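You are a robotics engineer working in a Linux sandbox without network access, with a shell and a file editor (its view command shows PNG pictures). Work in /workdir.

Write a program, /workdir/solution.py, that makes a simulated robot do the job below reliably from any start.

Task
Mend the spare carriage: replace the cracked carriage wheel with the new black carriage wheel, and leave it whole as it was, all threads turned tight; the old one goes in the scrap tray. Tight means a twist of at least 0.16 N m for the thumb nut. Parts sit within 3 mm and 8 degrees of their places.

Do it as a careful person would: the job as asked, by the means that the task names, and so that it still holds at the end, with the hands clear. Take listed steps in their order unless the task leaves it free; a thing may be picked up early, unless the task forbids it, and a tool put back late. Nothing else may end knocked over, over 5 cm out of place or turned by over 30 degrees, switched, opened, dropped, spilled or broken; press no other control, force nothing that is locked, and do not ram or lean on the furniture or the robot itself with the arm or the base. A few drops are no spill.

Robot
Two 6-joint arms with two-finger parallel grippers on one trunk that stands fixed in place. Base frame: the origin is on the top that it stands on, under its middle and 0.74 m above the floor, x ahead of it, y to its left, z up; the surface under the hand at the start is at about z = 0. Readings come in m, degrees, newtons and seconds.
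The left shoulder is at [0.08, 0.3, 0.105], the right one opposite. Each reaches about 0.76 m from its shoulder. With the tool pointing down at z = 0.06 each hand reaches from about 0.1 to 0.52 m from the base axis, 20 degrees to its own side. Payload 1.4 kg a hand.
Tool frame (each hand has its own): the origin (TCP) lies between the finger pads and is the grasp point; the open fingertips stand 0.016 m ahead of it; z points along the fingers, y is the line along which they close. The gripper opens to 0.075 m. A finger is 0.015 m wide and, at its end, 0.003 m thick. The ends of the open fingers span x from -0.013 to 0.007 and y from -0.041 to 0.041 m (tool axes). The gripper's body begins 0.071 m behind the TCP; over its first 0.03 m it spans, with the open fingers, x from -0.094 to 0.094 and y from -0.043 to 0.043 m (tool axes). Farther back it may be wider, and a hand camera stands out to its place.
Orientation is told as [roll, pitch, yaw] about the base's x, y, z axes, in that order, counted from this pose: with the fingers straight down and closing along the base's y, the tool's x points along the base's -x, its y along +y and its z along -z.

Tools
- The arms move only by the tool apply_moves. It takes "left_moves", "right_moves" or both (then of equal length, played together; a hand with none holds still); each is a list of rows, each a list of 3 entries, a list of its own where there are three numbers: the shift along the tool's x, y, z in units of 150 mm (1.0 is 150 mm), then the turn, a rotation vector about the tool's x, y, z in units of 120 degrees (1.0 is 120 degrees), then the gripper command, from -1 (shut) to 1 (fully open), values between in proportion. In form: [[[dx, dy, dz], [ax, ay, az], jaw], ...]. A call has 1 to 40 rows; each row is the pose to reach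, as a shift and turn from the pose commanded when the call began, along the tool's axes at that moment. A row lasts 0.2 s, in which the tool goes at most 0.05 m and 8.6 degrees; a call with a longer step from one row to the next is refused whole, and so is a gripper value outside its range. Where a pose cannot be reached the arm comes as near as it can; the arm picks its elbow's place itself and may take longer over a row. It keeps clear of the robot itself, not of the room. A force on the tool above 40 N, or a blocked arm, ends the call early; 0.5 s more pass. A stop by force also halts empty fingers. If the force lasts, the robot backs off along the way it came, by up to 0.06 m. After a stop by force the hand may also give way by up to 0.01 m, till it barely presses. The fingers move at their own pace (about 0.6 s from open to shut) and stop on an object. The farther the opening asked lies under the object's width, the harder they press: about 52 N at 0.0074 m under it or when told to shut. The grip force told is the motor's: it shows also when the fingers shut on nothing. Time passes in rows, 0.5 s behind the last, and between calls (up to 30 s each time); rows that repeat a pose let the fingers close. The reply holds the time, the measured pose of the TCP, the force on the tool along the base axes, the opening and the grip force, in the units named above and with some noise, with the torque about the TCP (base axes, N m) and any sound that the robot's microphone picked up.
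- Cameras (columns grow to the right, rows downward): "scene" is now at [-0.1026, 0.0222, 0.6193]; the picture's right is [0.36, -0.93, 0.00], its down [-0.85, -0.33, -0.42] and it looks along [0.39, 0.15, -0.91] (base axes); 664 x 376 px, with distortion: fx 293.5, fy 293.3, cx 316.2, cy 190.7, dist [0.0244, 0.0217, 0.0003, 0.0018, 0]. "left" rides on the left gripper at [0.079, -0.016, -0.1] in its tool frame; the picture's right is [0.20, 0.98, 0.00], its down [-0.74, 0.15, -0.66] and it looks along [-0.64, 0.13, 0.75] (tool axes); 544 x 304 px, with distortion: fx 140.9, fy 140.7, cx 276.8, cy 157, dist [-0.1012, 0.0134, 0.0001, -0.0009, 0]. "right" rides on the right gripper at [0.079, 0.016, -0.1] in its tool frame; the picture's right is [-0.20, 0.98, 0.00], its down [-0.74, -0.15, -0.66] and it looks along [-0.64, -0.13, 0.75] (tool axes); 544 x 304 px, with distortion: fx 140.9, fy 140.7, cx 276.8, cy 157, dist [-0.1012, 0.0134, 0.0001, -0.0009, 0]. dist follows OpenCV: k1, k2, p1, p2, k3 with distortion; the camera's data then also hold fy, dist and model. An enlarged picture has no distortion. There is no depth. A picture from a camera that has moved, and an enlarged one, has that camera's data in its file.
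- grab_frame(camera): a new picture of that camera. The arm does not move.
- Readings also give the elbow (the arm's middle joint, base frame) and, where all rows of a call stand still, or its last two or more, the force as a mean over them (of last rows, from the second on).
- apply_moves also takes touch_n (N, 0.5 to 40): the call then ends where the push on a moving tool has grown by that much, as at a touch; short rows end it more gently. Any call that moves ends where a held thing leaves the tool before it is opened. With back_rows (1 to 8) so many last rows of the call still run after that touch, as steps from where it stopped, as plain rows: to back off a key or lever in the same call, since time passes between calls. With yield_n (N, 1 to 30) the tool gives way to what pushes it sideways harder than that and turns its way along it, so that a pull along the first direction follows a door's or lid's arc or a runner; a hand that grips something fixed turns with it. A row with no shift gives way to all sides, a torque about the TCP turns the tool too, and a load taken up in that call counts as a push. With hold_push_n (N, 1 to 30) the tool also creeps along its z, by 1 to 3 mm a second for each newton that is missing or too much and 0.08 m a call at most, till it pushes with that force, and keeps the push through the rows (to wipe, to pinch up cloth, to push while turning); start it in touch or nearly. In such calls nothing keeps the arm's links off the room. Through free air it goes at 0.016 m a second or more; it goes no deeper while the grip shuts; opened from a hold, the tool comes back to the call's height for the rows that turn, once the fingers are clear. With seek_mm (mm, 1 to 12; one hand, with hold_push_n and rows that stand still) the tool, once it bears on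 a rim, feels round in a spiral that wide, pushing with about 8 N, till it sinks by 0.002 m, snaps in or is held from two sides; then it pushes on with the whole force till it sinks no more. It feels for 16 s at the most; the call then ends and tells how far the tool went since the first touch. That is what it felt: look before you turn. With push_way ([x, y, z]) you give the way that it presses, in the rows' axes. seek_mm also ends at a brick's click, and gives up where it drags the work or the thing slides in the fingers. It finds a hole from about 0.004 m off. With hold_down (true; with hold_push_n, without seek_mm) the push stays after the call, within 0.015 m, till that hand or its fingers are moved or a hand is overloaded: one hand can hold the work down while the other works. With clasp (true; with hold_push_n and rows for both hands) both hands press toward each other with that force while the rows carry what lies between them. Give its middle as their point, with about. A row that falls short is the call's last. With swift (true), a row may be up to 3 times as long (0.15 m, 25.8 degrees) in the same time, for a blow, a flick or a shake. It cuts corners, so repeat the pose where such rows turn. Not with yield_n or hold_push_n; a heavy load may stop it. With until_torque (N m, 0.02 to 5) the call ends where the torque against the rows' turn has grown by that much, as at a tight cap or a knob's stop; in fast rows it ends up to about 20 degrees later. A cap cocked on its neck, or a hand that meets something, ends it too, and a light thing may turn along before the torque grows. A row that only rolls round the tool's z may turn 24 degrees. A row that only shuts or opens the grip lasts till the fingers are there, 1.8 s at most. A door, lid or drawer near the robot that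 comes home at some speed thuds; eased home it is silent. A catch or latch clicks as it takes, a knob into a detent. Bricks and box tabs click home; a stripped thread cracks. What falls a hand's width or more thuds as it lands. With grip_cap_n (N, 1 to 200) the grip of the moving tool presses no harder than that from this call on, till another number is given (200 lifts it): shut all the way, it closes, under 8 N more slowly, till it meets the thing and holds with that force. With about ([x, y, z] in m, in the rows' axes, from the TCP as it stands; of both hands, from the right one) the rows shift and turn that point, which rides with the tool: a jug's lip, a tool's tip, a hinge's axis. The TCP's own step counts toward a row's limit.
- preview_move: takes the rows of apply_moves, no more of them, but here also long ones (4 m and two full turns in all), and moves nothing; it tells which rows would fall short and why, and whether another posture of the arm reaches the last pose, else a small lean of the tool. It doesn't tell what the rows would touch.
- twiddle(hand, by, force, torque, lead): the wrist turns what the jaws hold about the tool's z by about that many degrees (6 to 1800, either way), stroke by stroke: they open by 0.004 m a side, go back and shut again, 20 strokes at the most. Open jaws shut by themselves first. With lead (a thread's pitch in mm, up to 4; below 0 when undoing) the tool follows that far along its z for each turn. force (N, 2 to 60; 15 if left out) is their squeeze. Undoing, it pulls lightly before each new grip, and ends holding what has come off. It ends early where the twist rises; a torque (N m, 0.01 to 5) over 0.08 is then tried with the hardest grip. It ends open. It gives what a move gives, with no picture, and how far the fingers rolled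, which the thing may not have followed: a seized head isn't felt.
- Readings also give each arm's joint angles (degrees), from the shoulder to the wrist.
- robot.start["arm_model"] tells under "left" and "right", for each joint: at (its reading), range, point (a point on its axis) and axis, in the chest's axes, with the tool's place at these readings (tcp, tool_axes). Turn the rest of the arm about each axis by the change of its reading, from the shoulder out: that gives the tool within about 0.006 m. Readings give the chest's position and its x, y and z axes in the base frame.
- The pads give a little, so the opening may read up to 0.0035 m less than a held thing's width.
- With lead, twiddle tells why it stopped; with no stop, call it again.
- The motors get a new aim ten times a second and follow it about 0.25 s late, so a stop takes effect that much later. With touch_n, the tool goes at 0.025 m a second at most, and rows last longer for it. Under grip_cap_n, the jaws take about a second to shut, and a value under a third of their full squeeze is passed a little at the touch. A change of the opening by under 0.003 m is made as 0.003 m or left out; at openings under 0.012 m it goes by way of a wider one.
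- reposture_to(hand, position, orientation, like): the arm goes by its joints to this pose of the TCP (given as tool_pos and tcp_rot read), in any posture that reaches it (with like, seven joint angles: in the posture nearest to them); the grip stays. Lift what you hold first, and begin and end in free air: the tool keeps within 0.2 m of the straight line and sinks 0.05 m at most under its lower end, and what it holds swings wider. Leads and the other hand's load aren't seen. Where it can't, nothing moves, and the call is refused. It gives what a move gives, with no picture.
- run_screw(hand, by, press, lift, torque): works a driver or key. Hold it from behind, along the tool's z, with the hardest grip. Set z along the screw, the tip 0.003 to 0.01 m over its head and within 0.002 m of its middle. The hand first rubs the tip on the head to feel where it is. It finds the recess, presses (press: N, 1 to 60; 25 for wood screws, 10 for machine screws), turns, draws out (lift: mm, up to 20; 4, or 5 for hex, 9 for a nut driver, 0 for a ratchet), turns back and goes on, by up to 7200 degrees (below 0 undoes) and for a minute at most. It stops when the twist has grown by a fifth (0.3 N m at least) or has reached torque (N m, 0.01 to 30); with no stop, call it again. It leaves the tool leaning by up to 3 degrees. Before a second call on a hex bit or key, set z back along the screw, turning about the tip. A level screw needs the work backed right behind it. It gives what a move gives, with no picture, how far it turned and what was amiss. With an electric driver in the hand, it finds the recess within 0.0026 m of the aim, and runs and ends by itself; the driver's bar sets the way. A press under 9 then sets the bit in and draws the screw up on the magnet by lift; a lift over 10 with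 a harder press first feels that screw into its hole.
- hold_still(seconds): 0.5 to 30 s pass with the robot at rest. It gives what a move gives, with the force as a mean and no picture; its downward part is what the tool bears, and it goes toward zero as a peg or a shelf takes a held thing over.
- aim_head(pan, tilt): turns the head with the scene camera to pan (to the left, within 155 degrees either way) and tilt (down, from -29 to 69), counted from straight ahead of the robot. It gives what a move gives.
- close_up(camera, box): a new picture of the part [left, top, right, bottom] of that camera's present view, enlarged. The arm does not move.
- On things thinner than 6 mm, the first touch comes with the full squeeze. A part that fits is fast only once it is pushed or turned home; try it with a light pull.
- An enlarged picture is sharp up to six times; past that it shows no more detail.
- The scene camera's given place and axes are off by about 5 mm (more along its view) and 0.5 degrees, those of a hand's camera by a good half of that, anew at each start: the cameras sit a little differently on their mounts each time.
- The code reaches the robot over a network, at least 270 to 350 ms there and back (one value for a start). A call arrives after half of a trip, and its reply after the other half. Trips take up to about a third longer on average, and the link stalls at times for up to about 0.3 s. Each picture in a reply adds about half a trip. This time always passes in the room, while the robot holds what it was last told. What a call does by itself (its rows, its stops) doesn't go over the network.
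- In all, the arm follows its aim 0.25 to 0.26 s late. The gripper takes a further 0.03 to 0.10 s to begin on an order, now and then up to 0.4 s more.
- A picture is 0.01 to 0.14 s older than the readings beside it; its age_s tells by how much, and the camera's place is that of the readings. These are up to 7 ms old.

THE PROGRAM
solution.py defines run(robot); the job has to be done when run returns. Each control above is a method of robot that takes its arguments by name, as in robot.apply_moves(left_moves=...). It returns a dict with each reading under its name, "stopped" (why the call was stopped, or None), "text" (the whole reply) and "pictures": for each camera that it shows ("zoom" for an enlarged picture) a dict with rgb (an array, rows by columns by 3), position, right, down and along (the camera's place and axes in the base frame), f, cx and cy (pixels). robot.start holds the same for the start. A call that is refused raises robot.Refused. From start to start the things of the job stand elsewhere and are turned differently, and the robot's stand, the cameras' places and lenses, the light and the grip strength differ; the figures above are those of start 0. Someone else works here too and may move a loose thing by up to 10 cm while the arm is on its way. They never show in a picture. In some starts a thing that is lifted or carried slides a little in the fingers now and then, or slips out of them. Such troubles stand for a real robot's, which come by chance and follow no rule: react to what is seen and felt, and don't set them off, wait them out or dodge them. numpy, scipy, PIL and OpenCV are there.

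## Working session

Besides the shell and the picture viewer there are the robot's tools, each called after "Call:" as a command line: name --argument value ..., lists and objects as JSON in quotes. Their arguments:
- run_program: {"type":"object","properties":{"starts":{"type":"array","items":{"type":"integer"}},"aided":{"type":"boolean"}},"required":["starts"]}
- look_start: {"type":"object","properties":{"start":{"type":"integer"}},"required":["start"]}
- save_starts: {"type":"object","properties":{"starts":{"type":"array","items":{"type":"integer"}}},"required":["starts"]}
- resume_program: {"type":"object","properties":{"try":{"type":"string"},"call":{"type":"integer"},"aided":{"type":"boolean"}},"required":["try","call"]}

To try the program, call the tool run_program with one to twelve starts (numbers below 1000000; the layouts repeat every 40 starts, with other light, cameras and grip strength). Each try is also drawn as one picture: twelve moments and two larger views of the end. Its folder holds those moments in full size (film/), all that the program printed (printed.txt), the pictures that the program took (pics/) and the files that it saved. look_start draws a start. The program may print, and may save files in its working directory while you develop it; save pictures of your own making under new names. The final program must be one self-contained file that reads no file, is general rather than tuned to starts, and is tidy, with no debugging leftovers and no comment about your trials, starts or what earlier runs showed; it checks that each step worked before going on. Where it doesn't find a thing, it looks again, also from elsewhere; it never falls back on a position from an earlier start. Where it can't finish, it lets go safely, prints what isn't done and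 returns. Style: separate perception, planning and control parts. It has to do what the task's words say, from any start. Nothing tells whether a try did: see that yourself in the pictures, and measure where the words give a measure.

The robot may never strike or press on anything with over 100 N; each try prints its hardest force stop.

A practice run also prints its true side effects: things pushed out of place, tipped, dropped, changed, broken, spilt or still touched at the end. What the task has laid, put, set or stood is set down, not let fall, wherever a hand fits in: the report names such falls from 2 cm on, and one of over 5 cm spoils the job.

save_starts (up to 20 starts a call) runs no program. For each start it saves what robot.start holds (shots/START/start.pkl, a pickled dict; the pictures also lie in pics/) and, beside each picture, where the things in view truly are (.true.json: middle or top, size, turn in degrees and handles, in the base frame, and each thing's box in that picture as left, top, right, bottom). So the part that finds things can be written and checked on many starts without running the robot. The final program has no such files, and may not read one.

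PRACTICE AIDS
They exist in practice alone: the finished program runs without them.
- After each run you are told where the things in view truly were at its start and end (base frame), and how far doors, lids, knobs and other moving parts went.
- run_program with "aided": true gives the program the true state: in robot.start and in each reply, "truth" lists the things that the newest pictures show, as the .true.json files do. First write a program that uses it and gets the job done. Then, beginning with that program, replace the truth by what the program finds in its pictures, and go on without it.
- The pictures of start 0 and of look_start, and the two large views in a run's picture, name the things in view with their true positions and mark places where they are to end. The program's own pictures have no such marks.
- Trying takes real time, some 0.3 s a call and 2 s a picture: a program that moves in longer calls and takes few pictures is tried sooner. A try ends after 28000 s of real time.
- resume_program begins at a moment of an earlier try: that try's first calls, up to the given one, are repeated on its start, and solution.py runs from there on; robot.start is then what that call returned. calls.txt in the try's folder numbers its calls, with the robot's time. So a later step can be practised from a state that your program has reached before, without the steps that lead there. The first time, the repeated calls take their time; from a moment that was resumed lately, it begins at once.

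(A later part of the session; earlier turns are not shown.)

View /workdir/runs/031_start438/film.png

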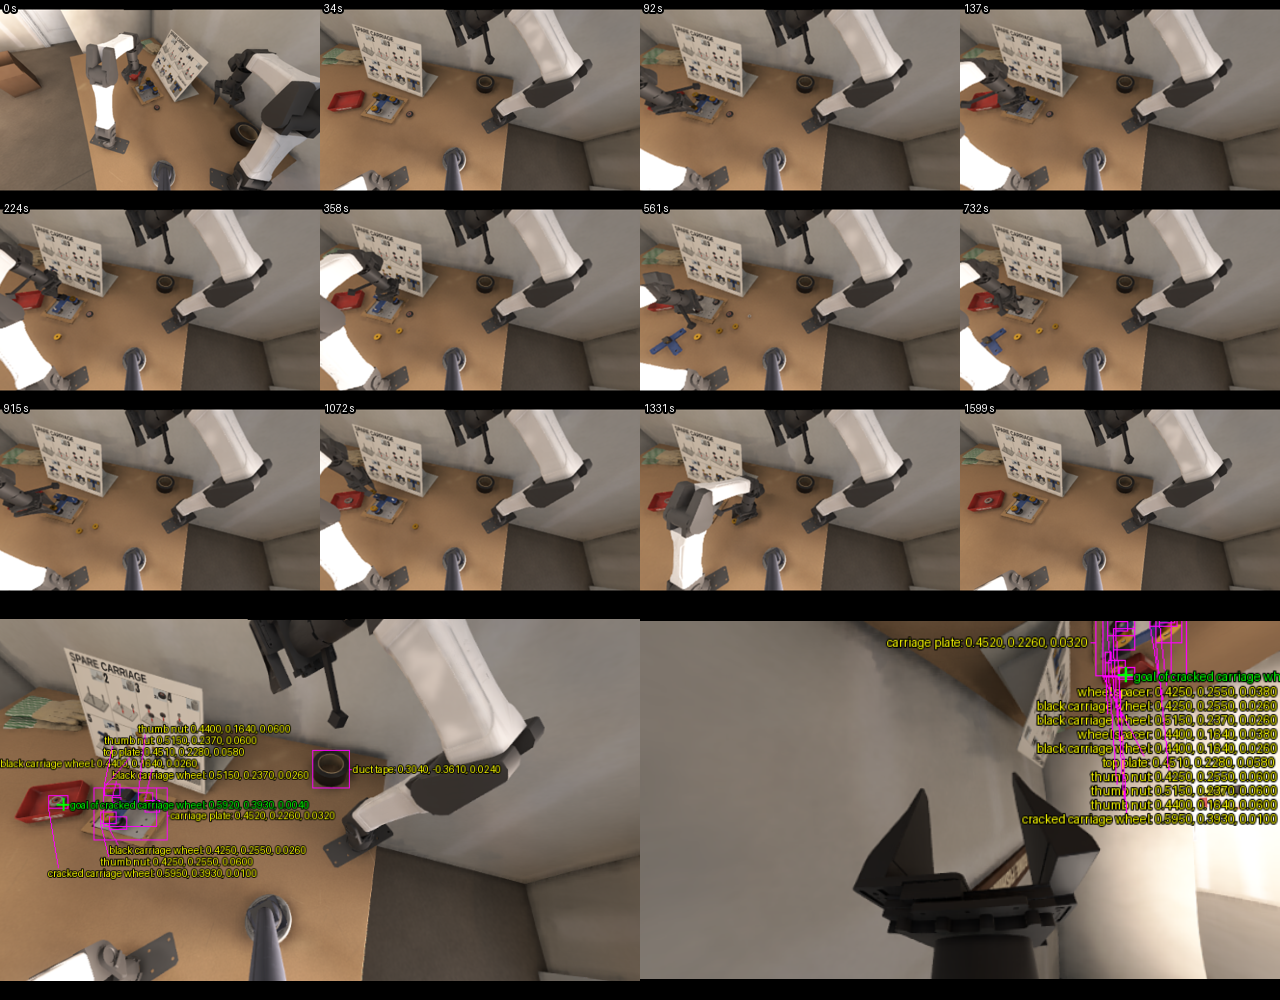

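View /tmp/ends_final_0.png

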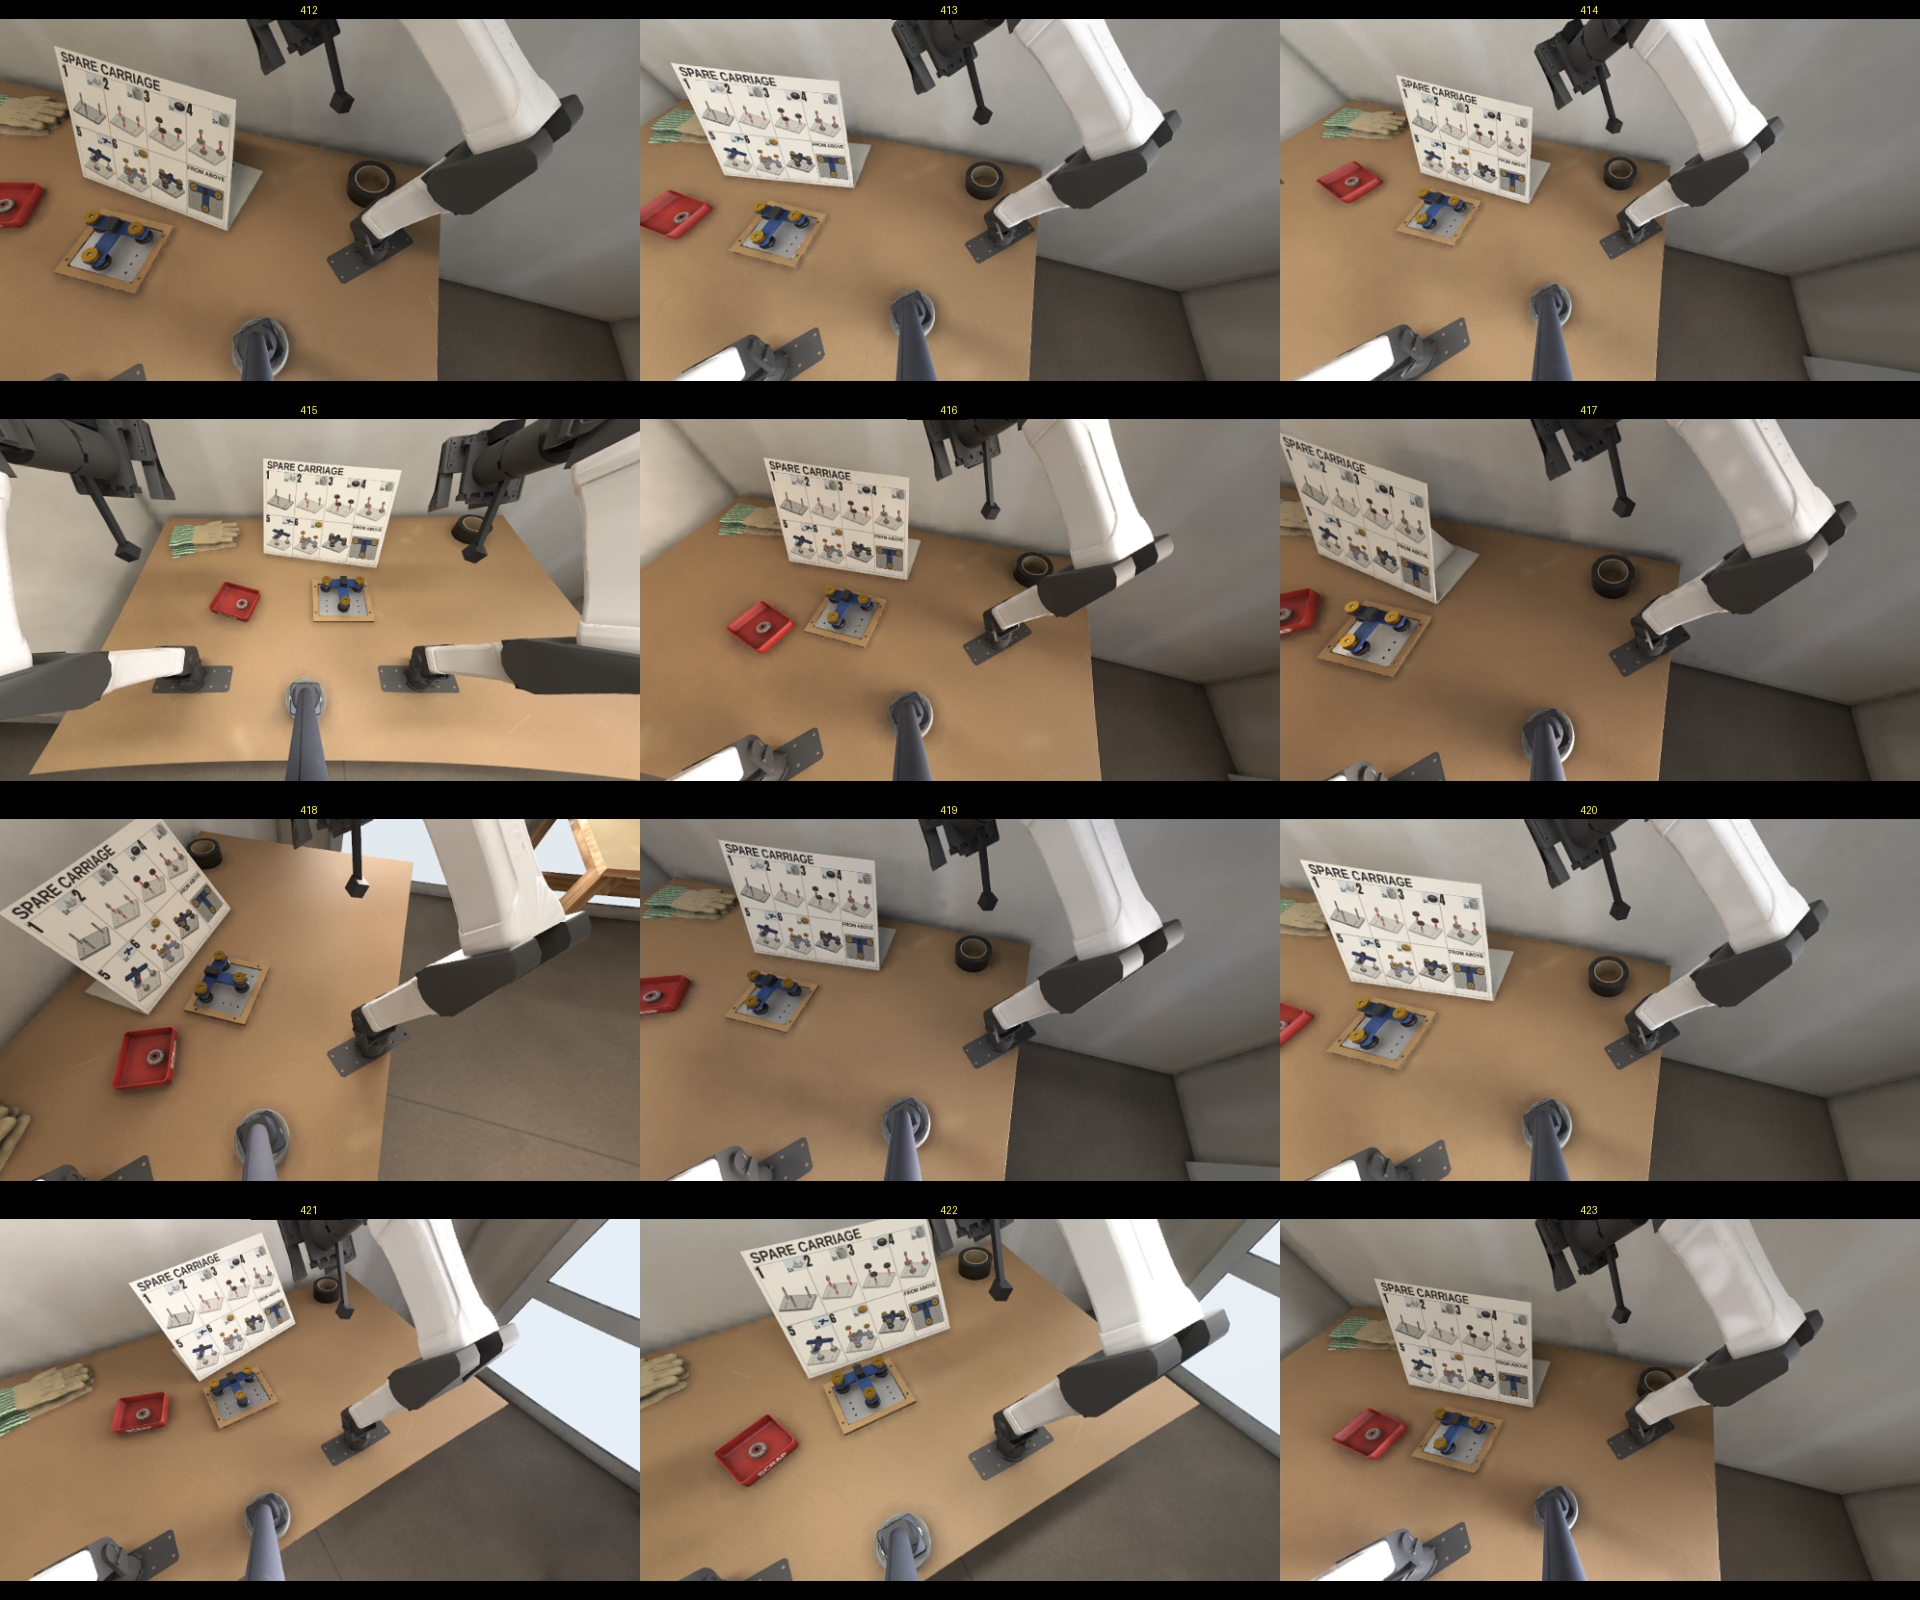

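View /tmp/ends_final_1.png

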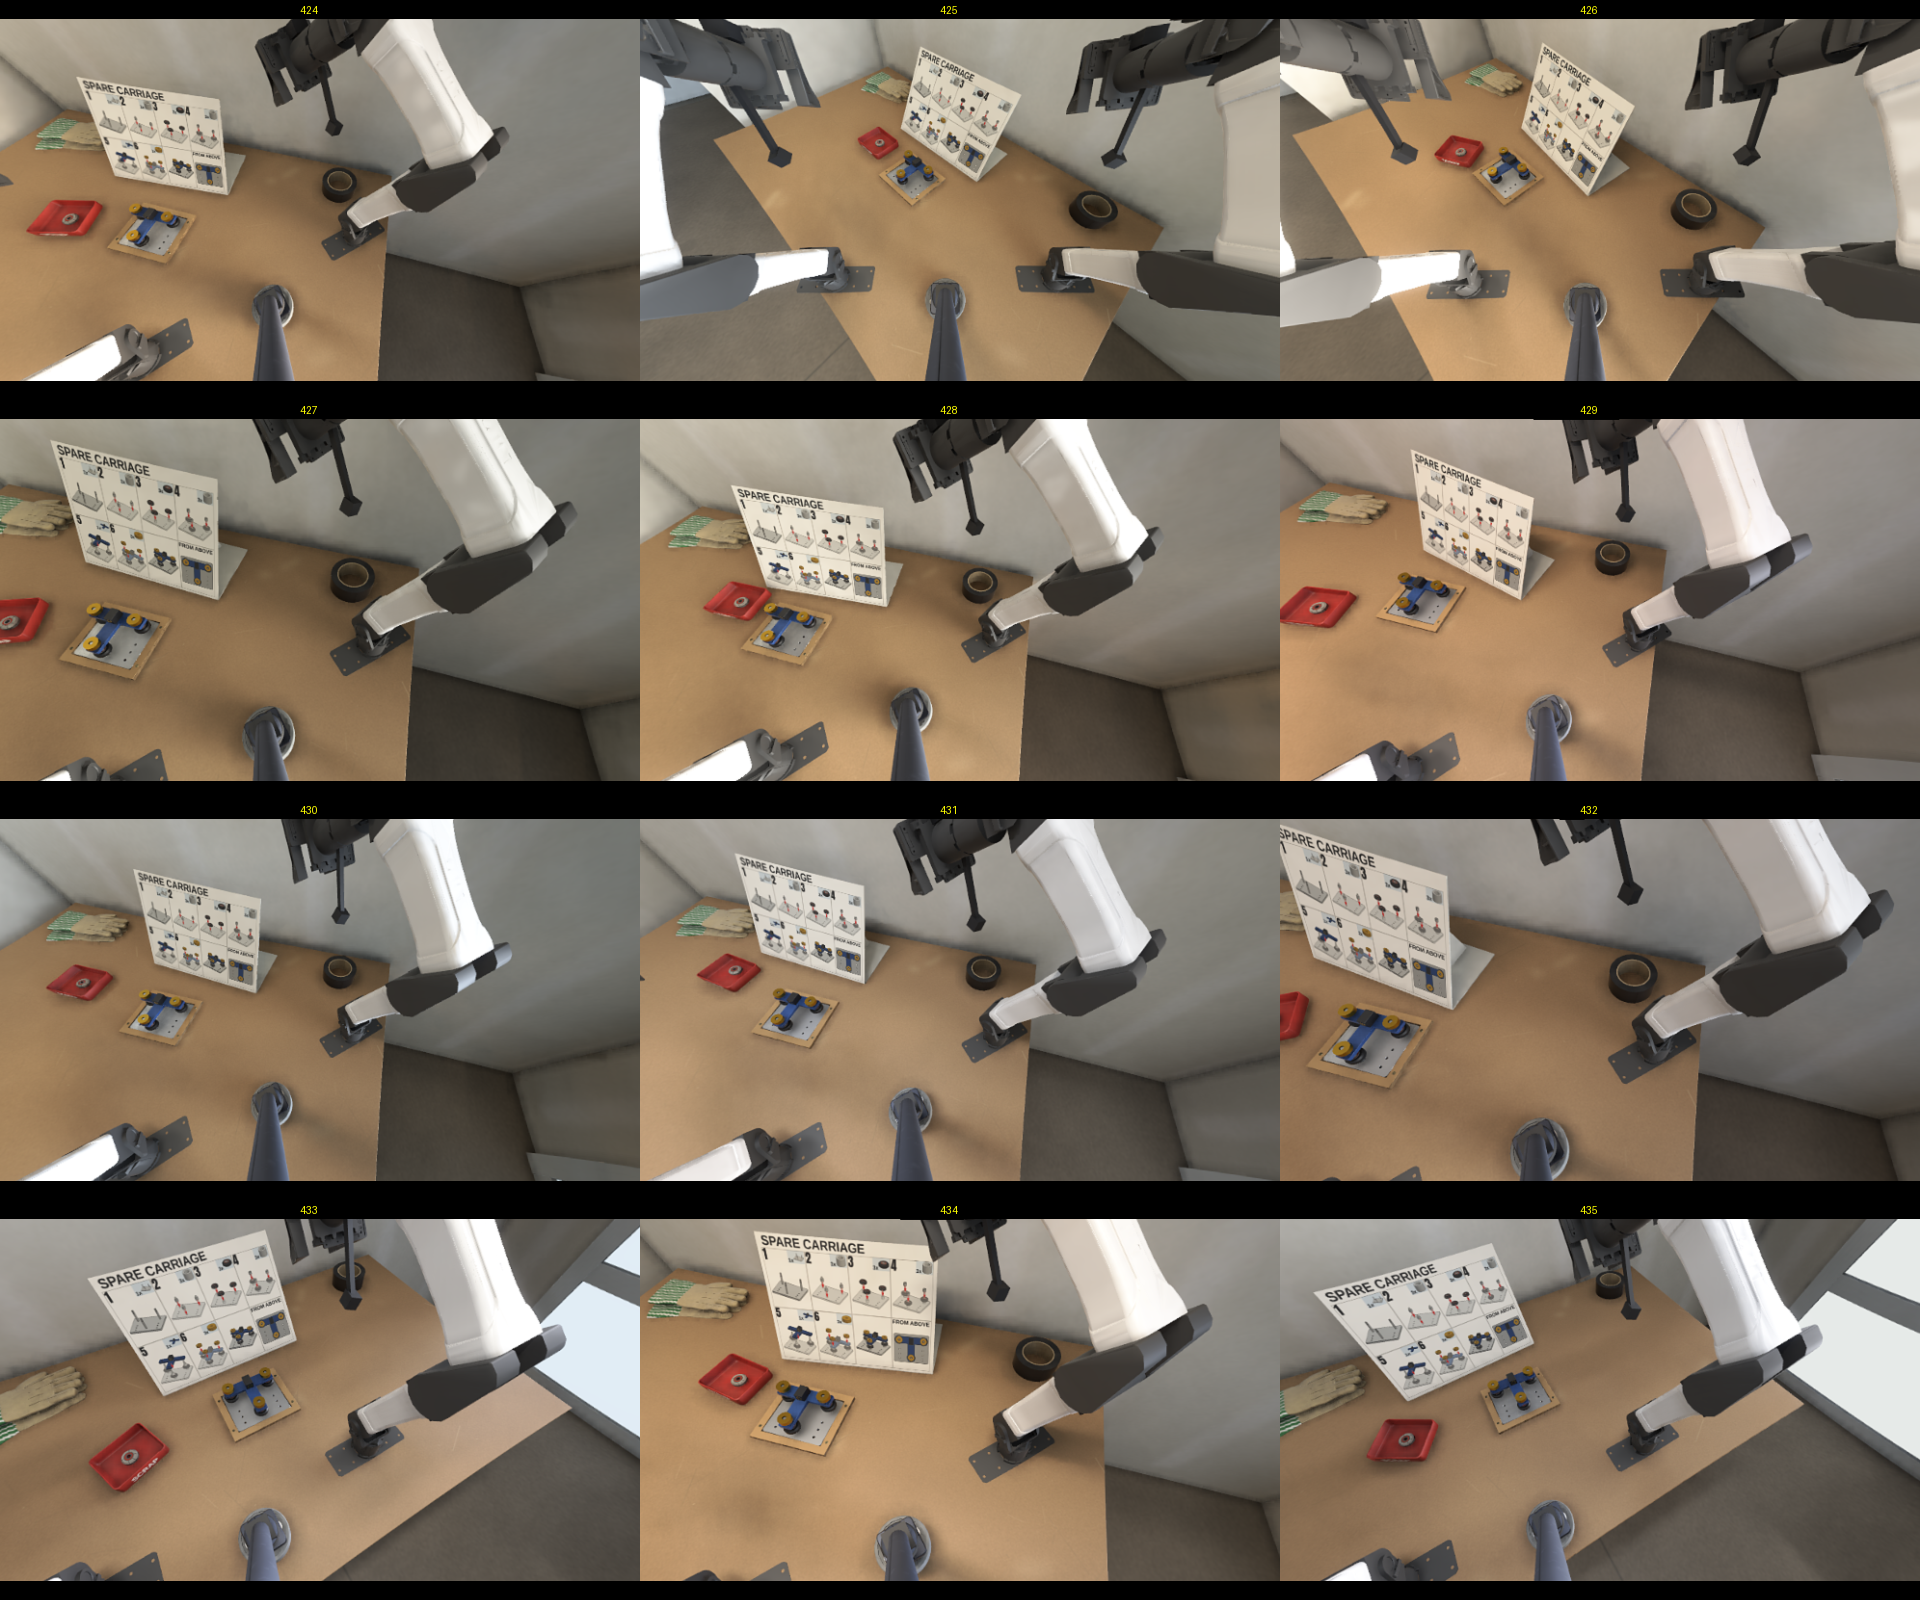

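View /tmp/ends_final_2.png

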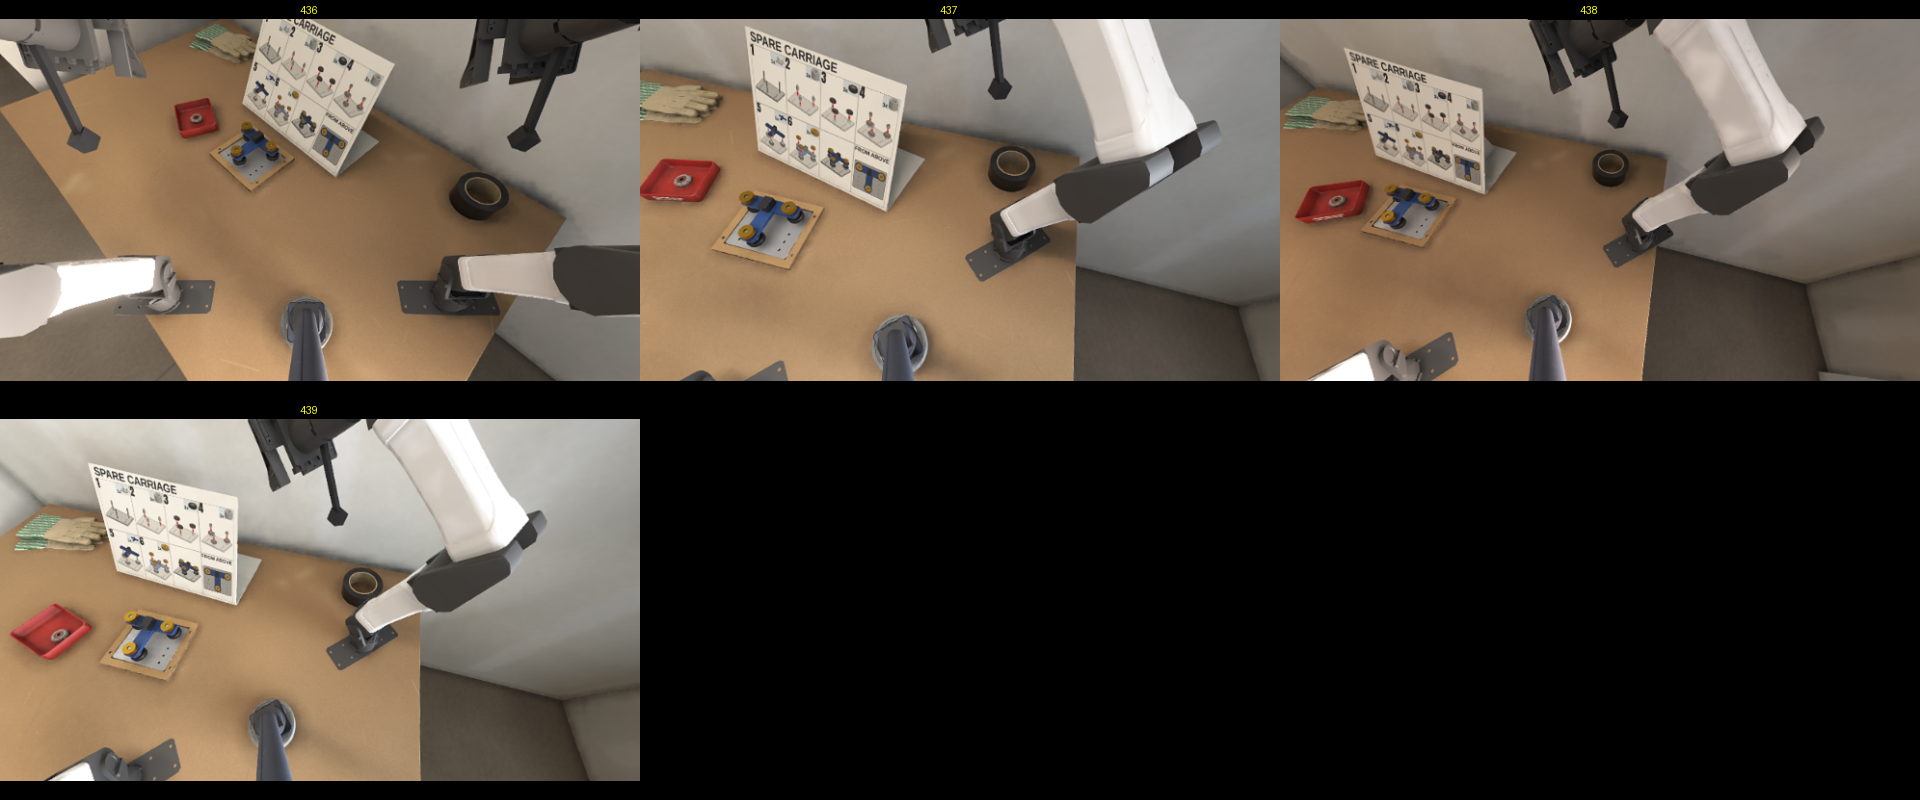

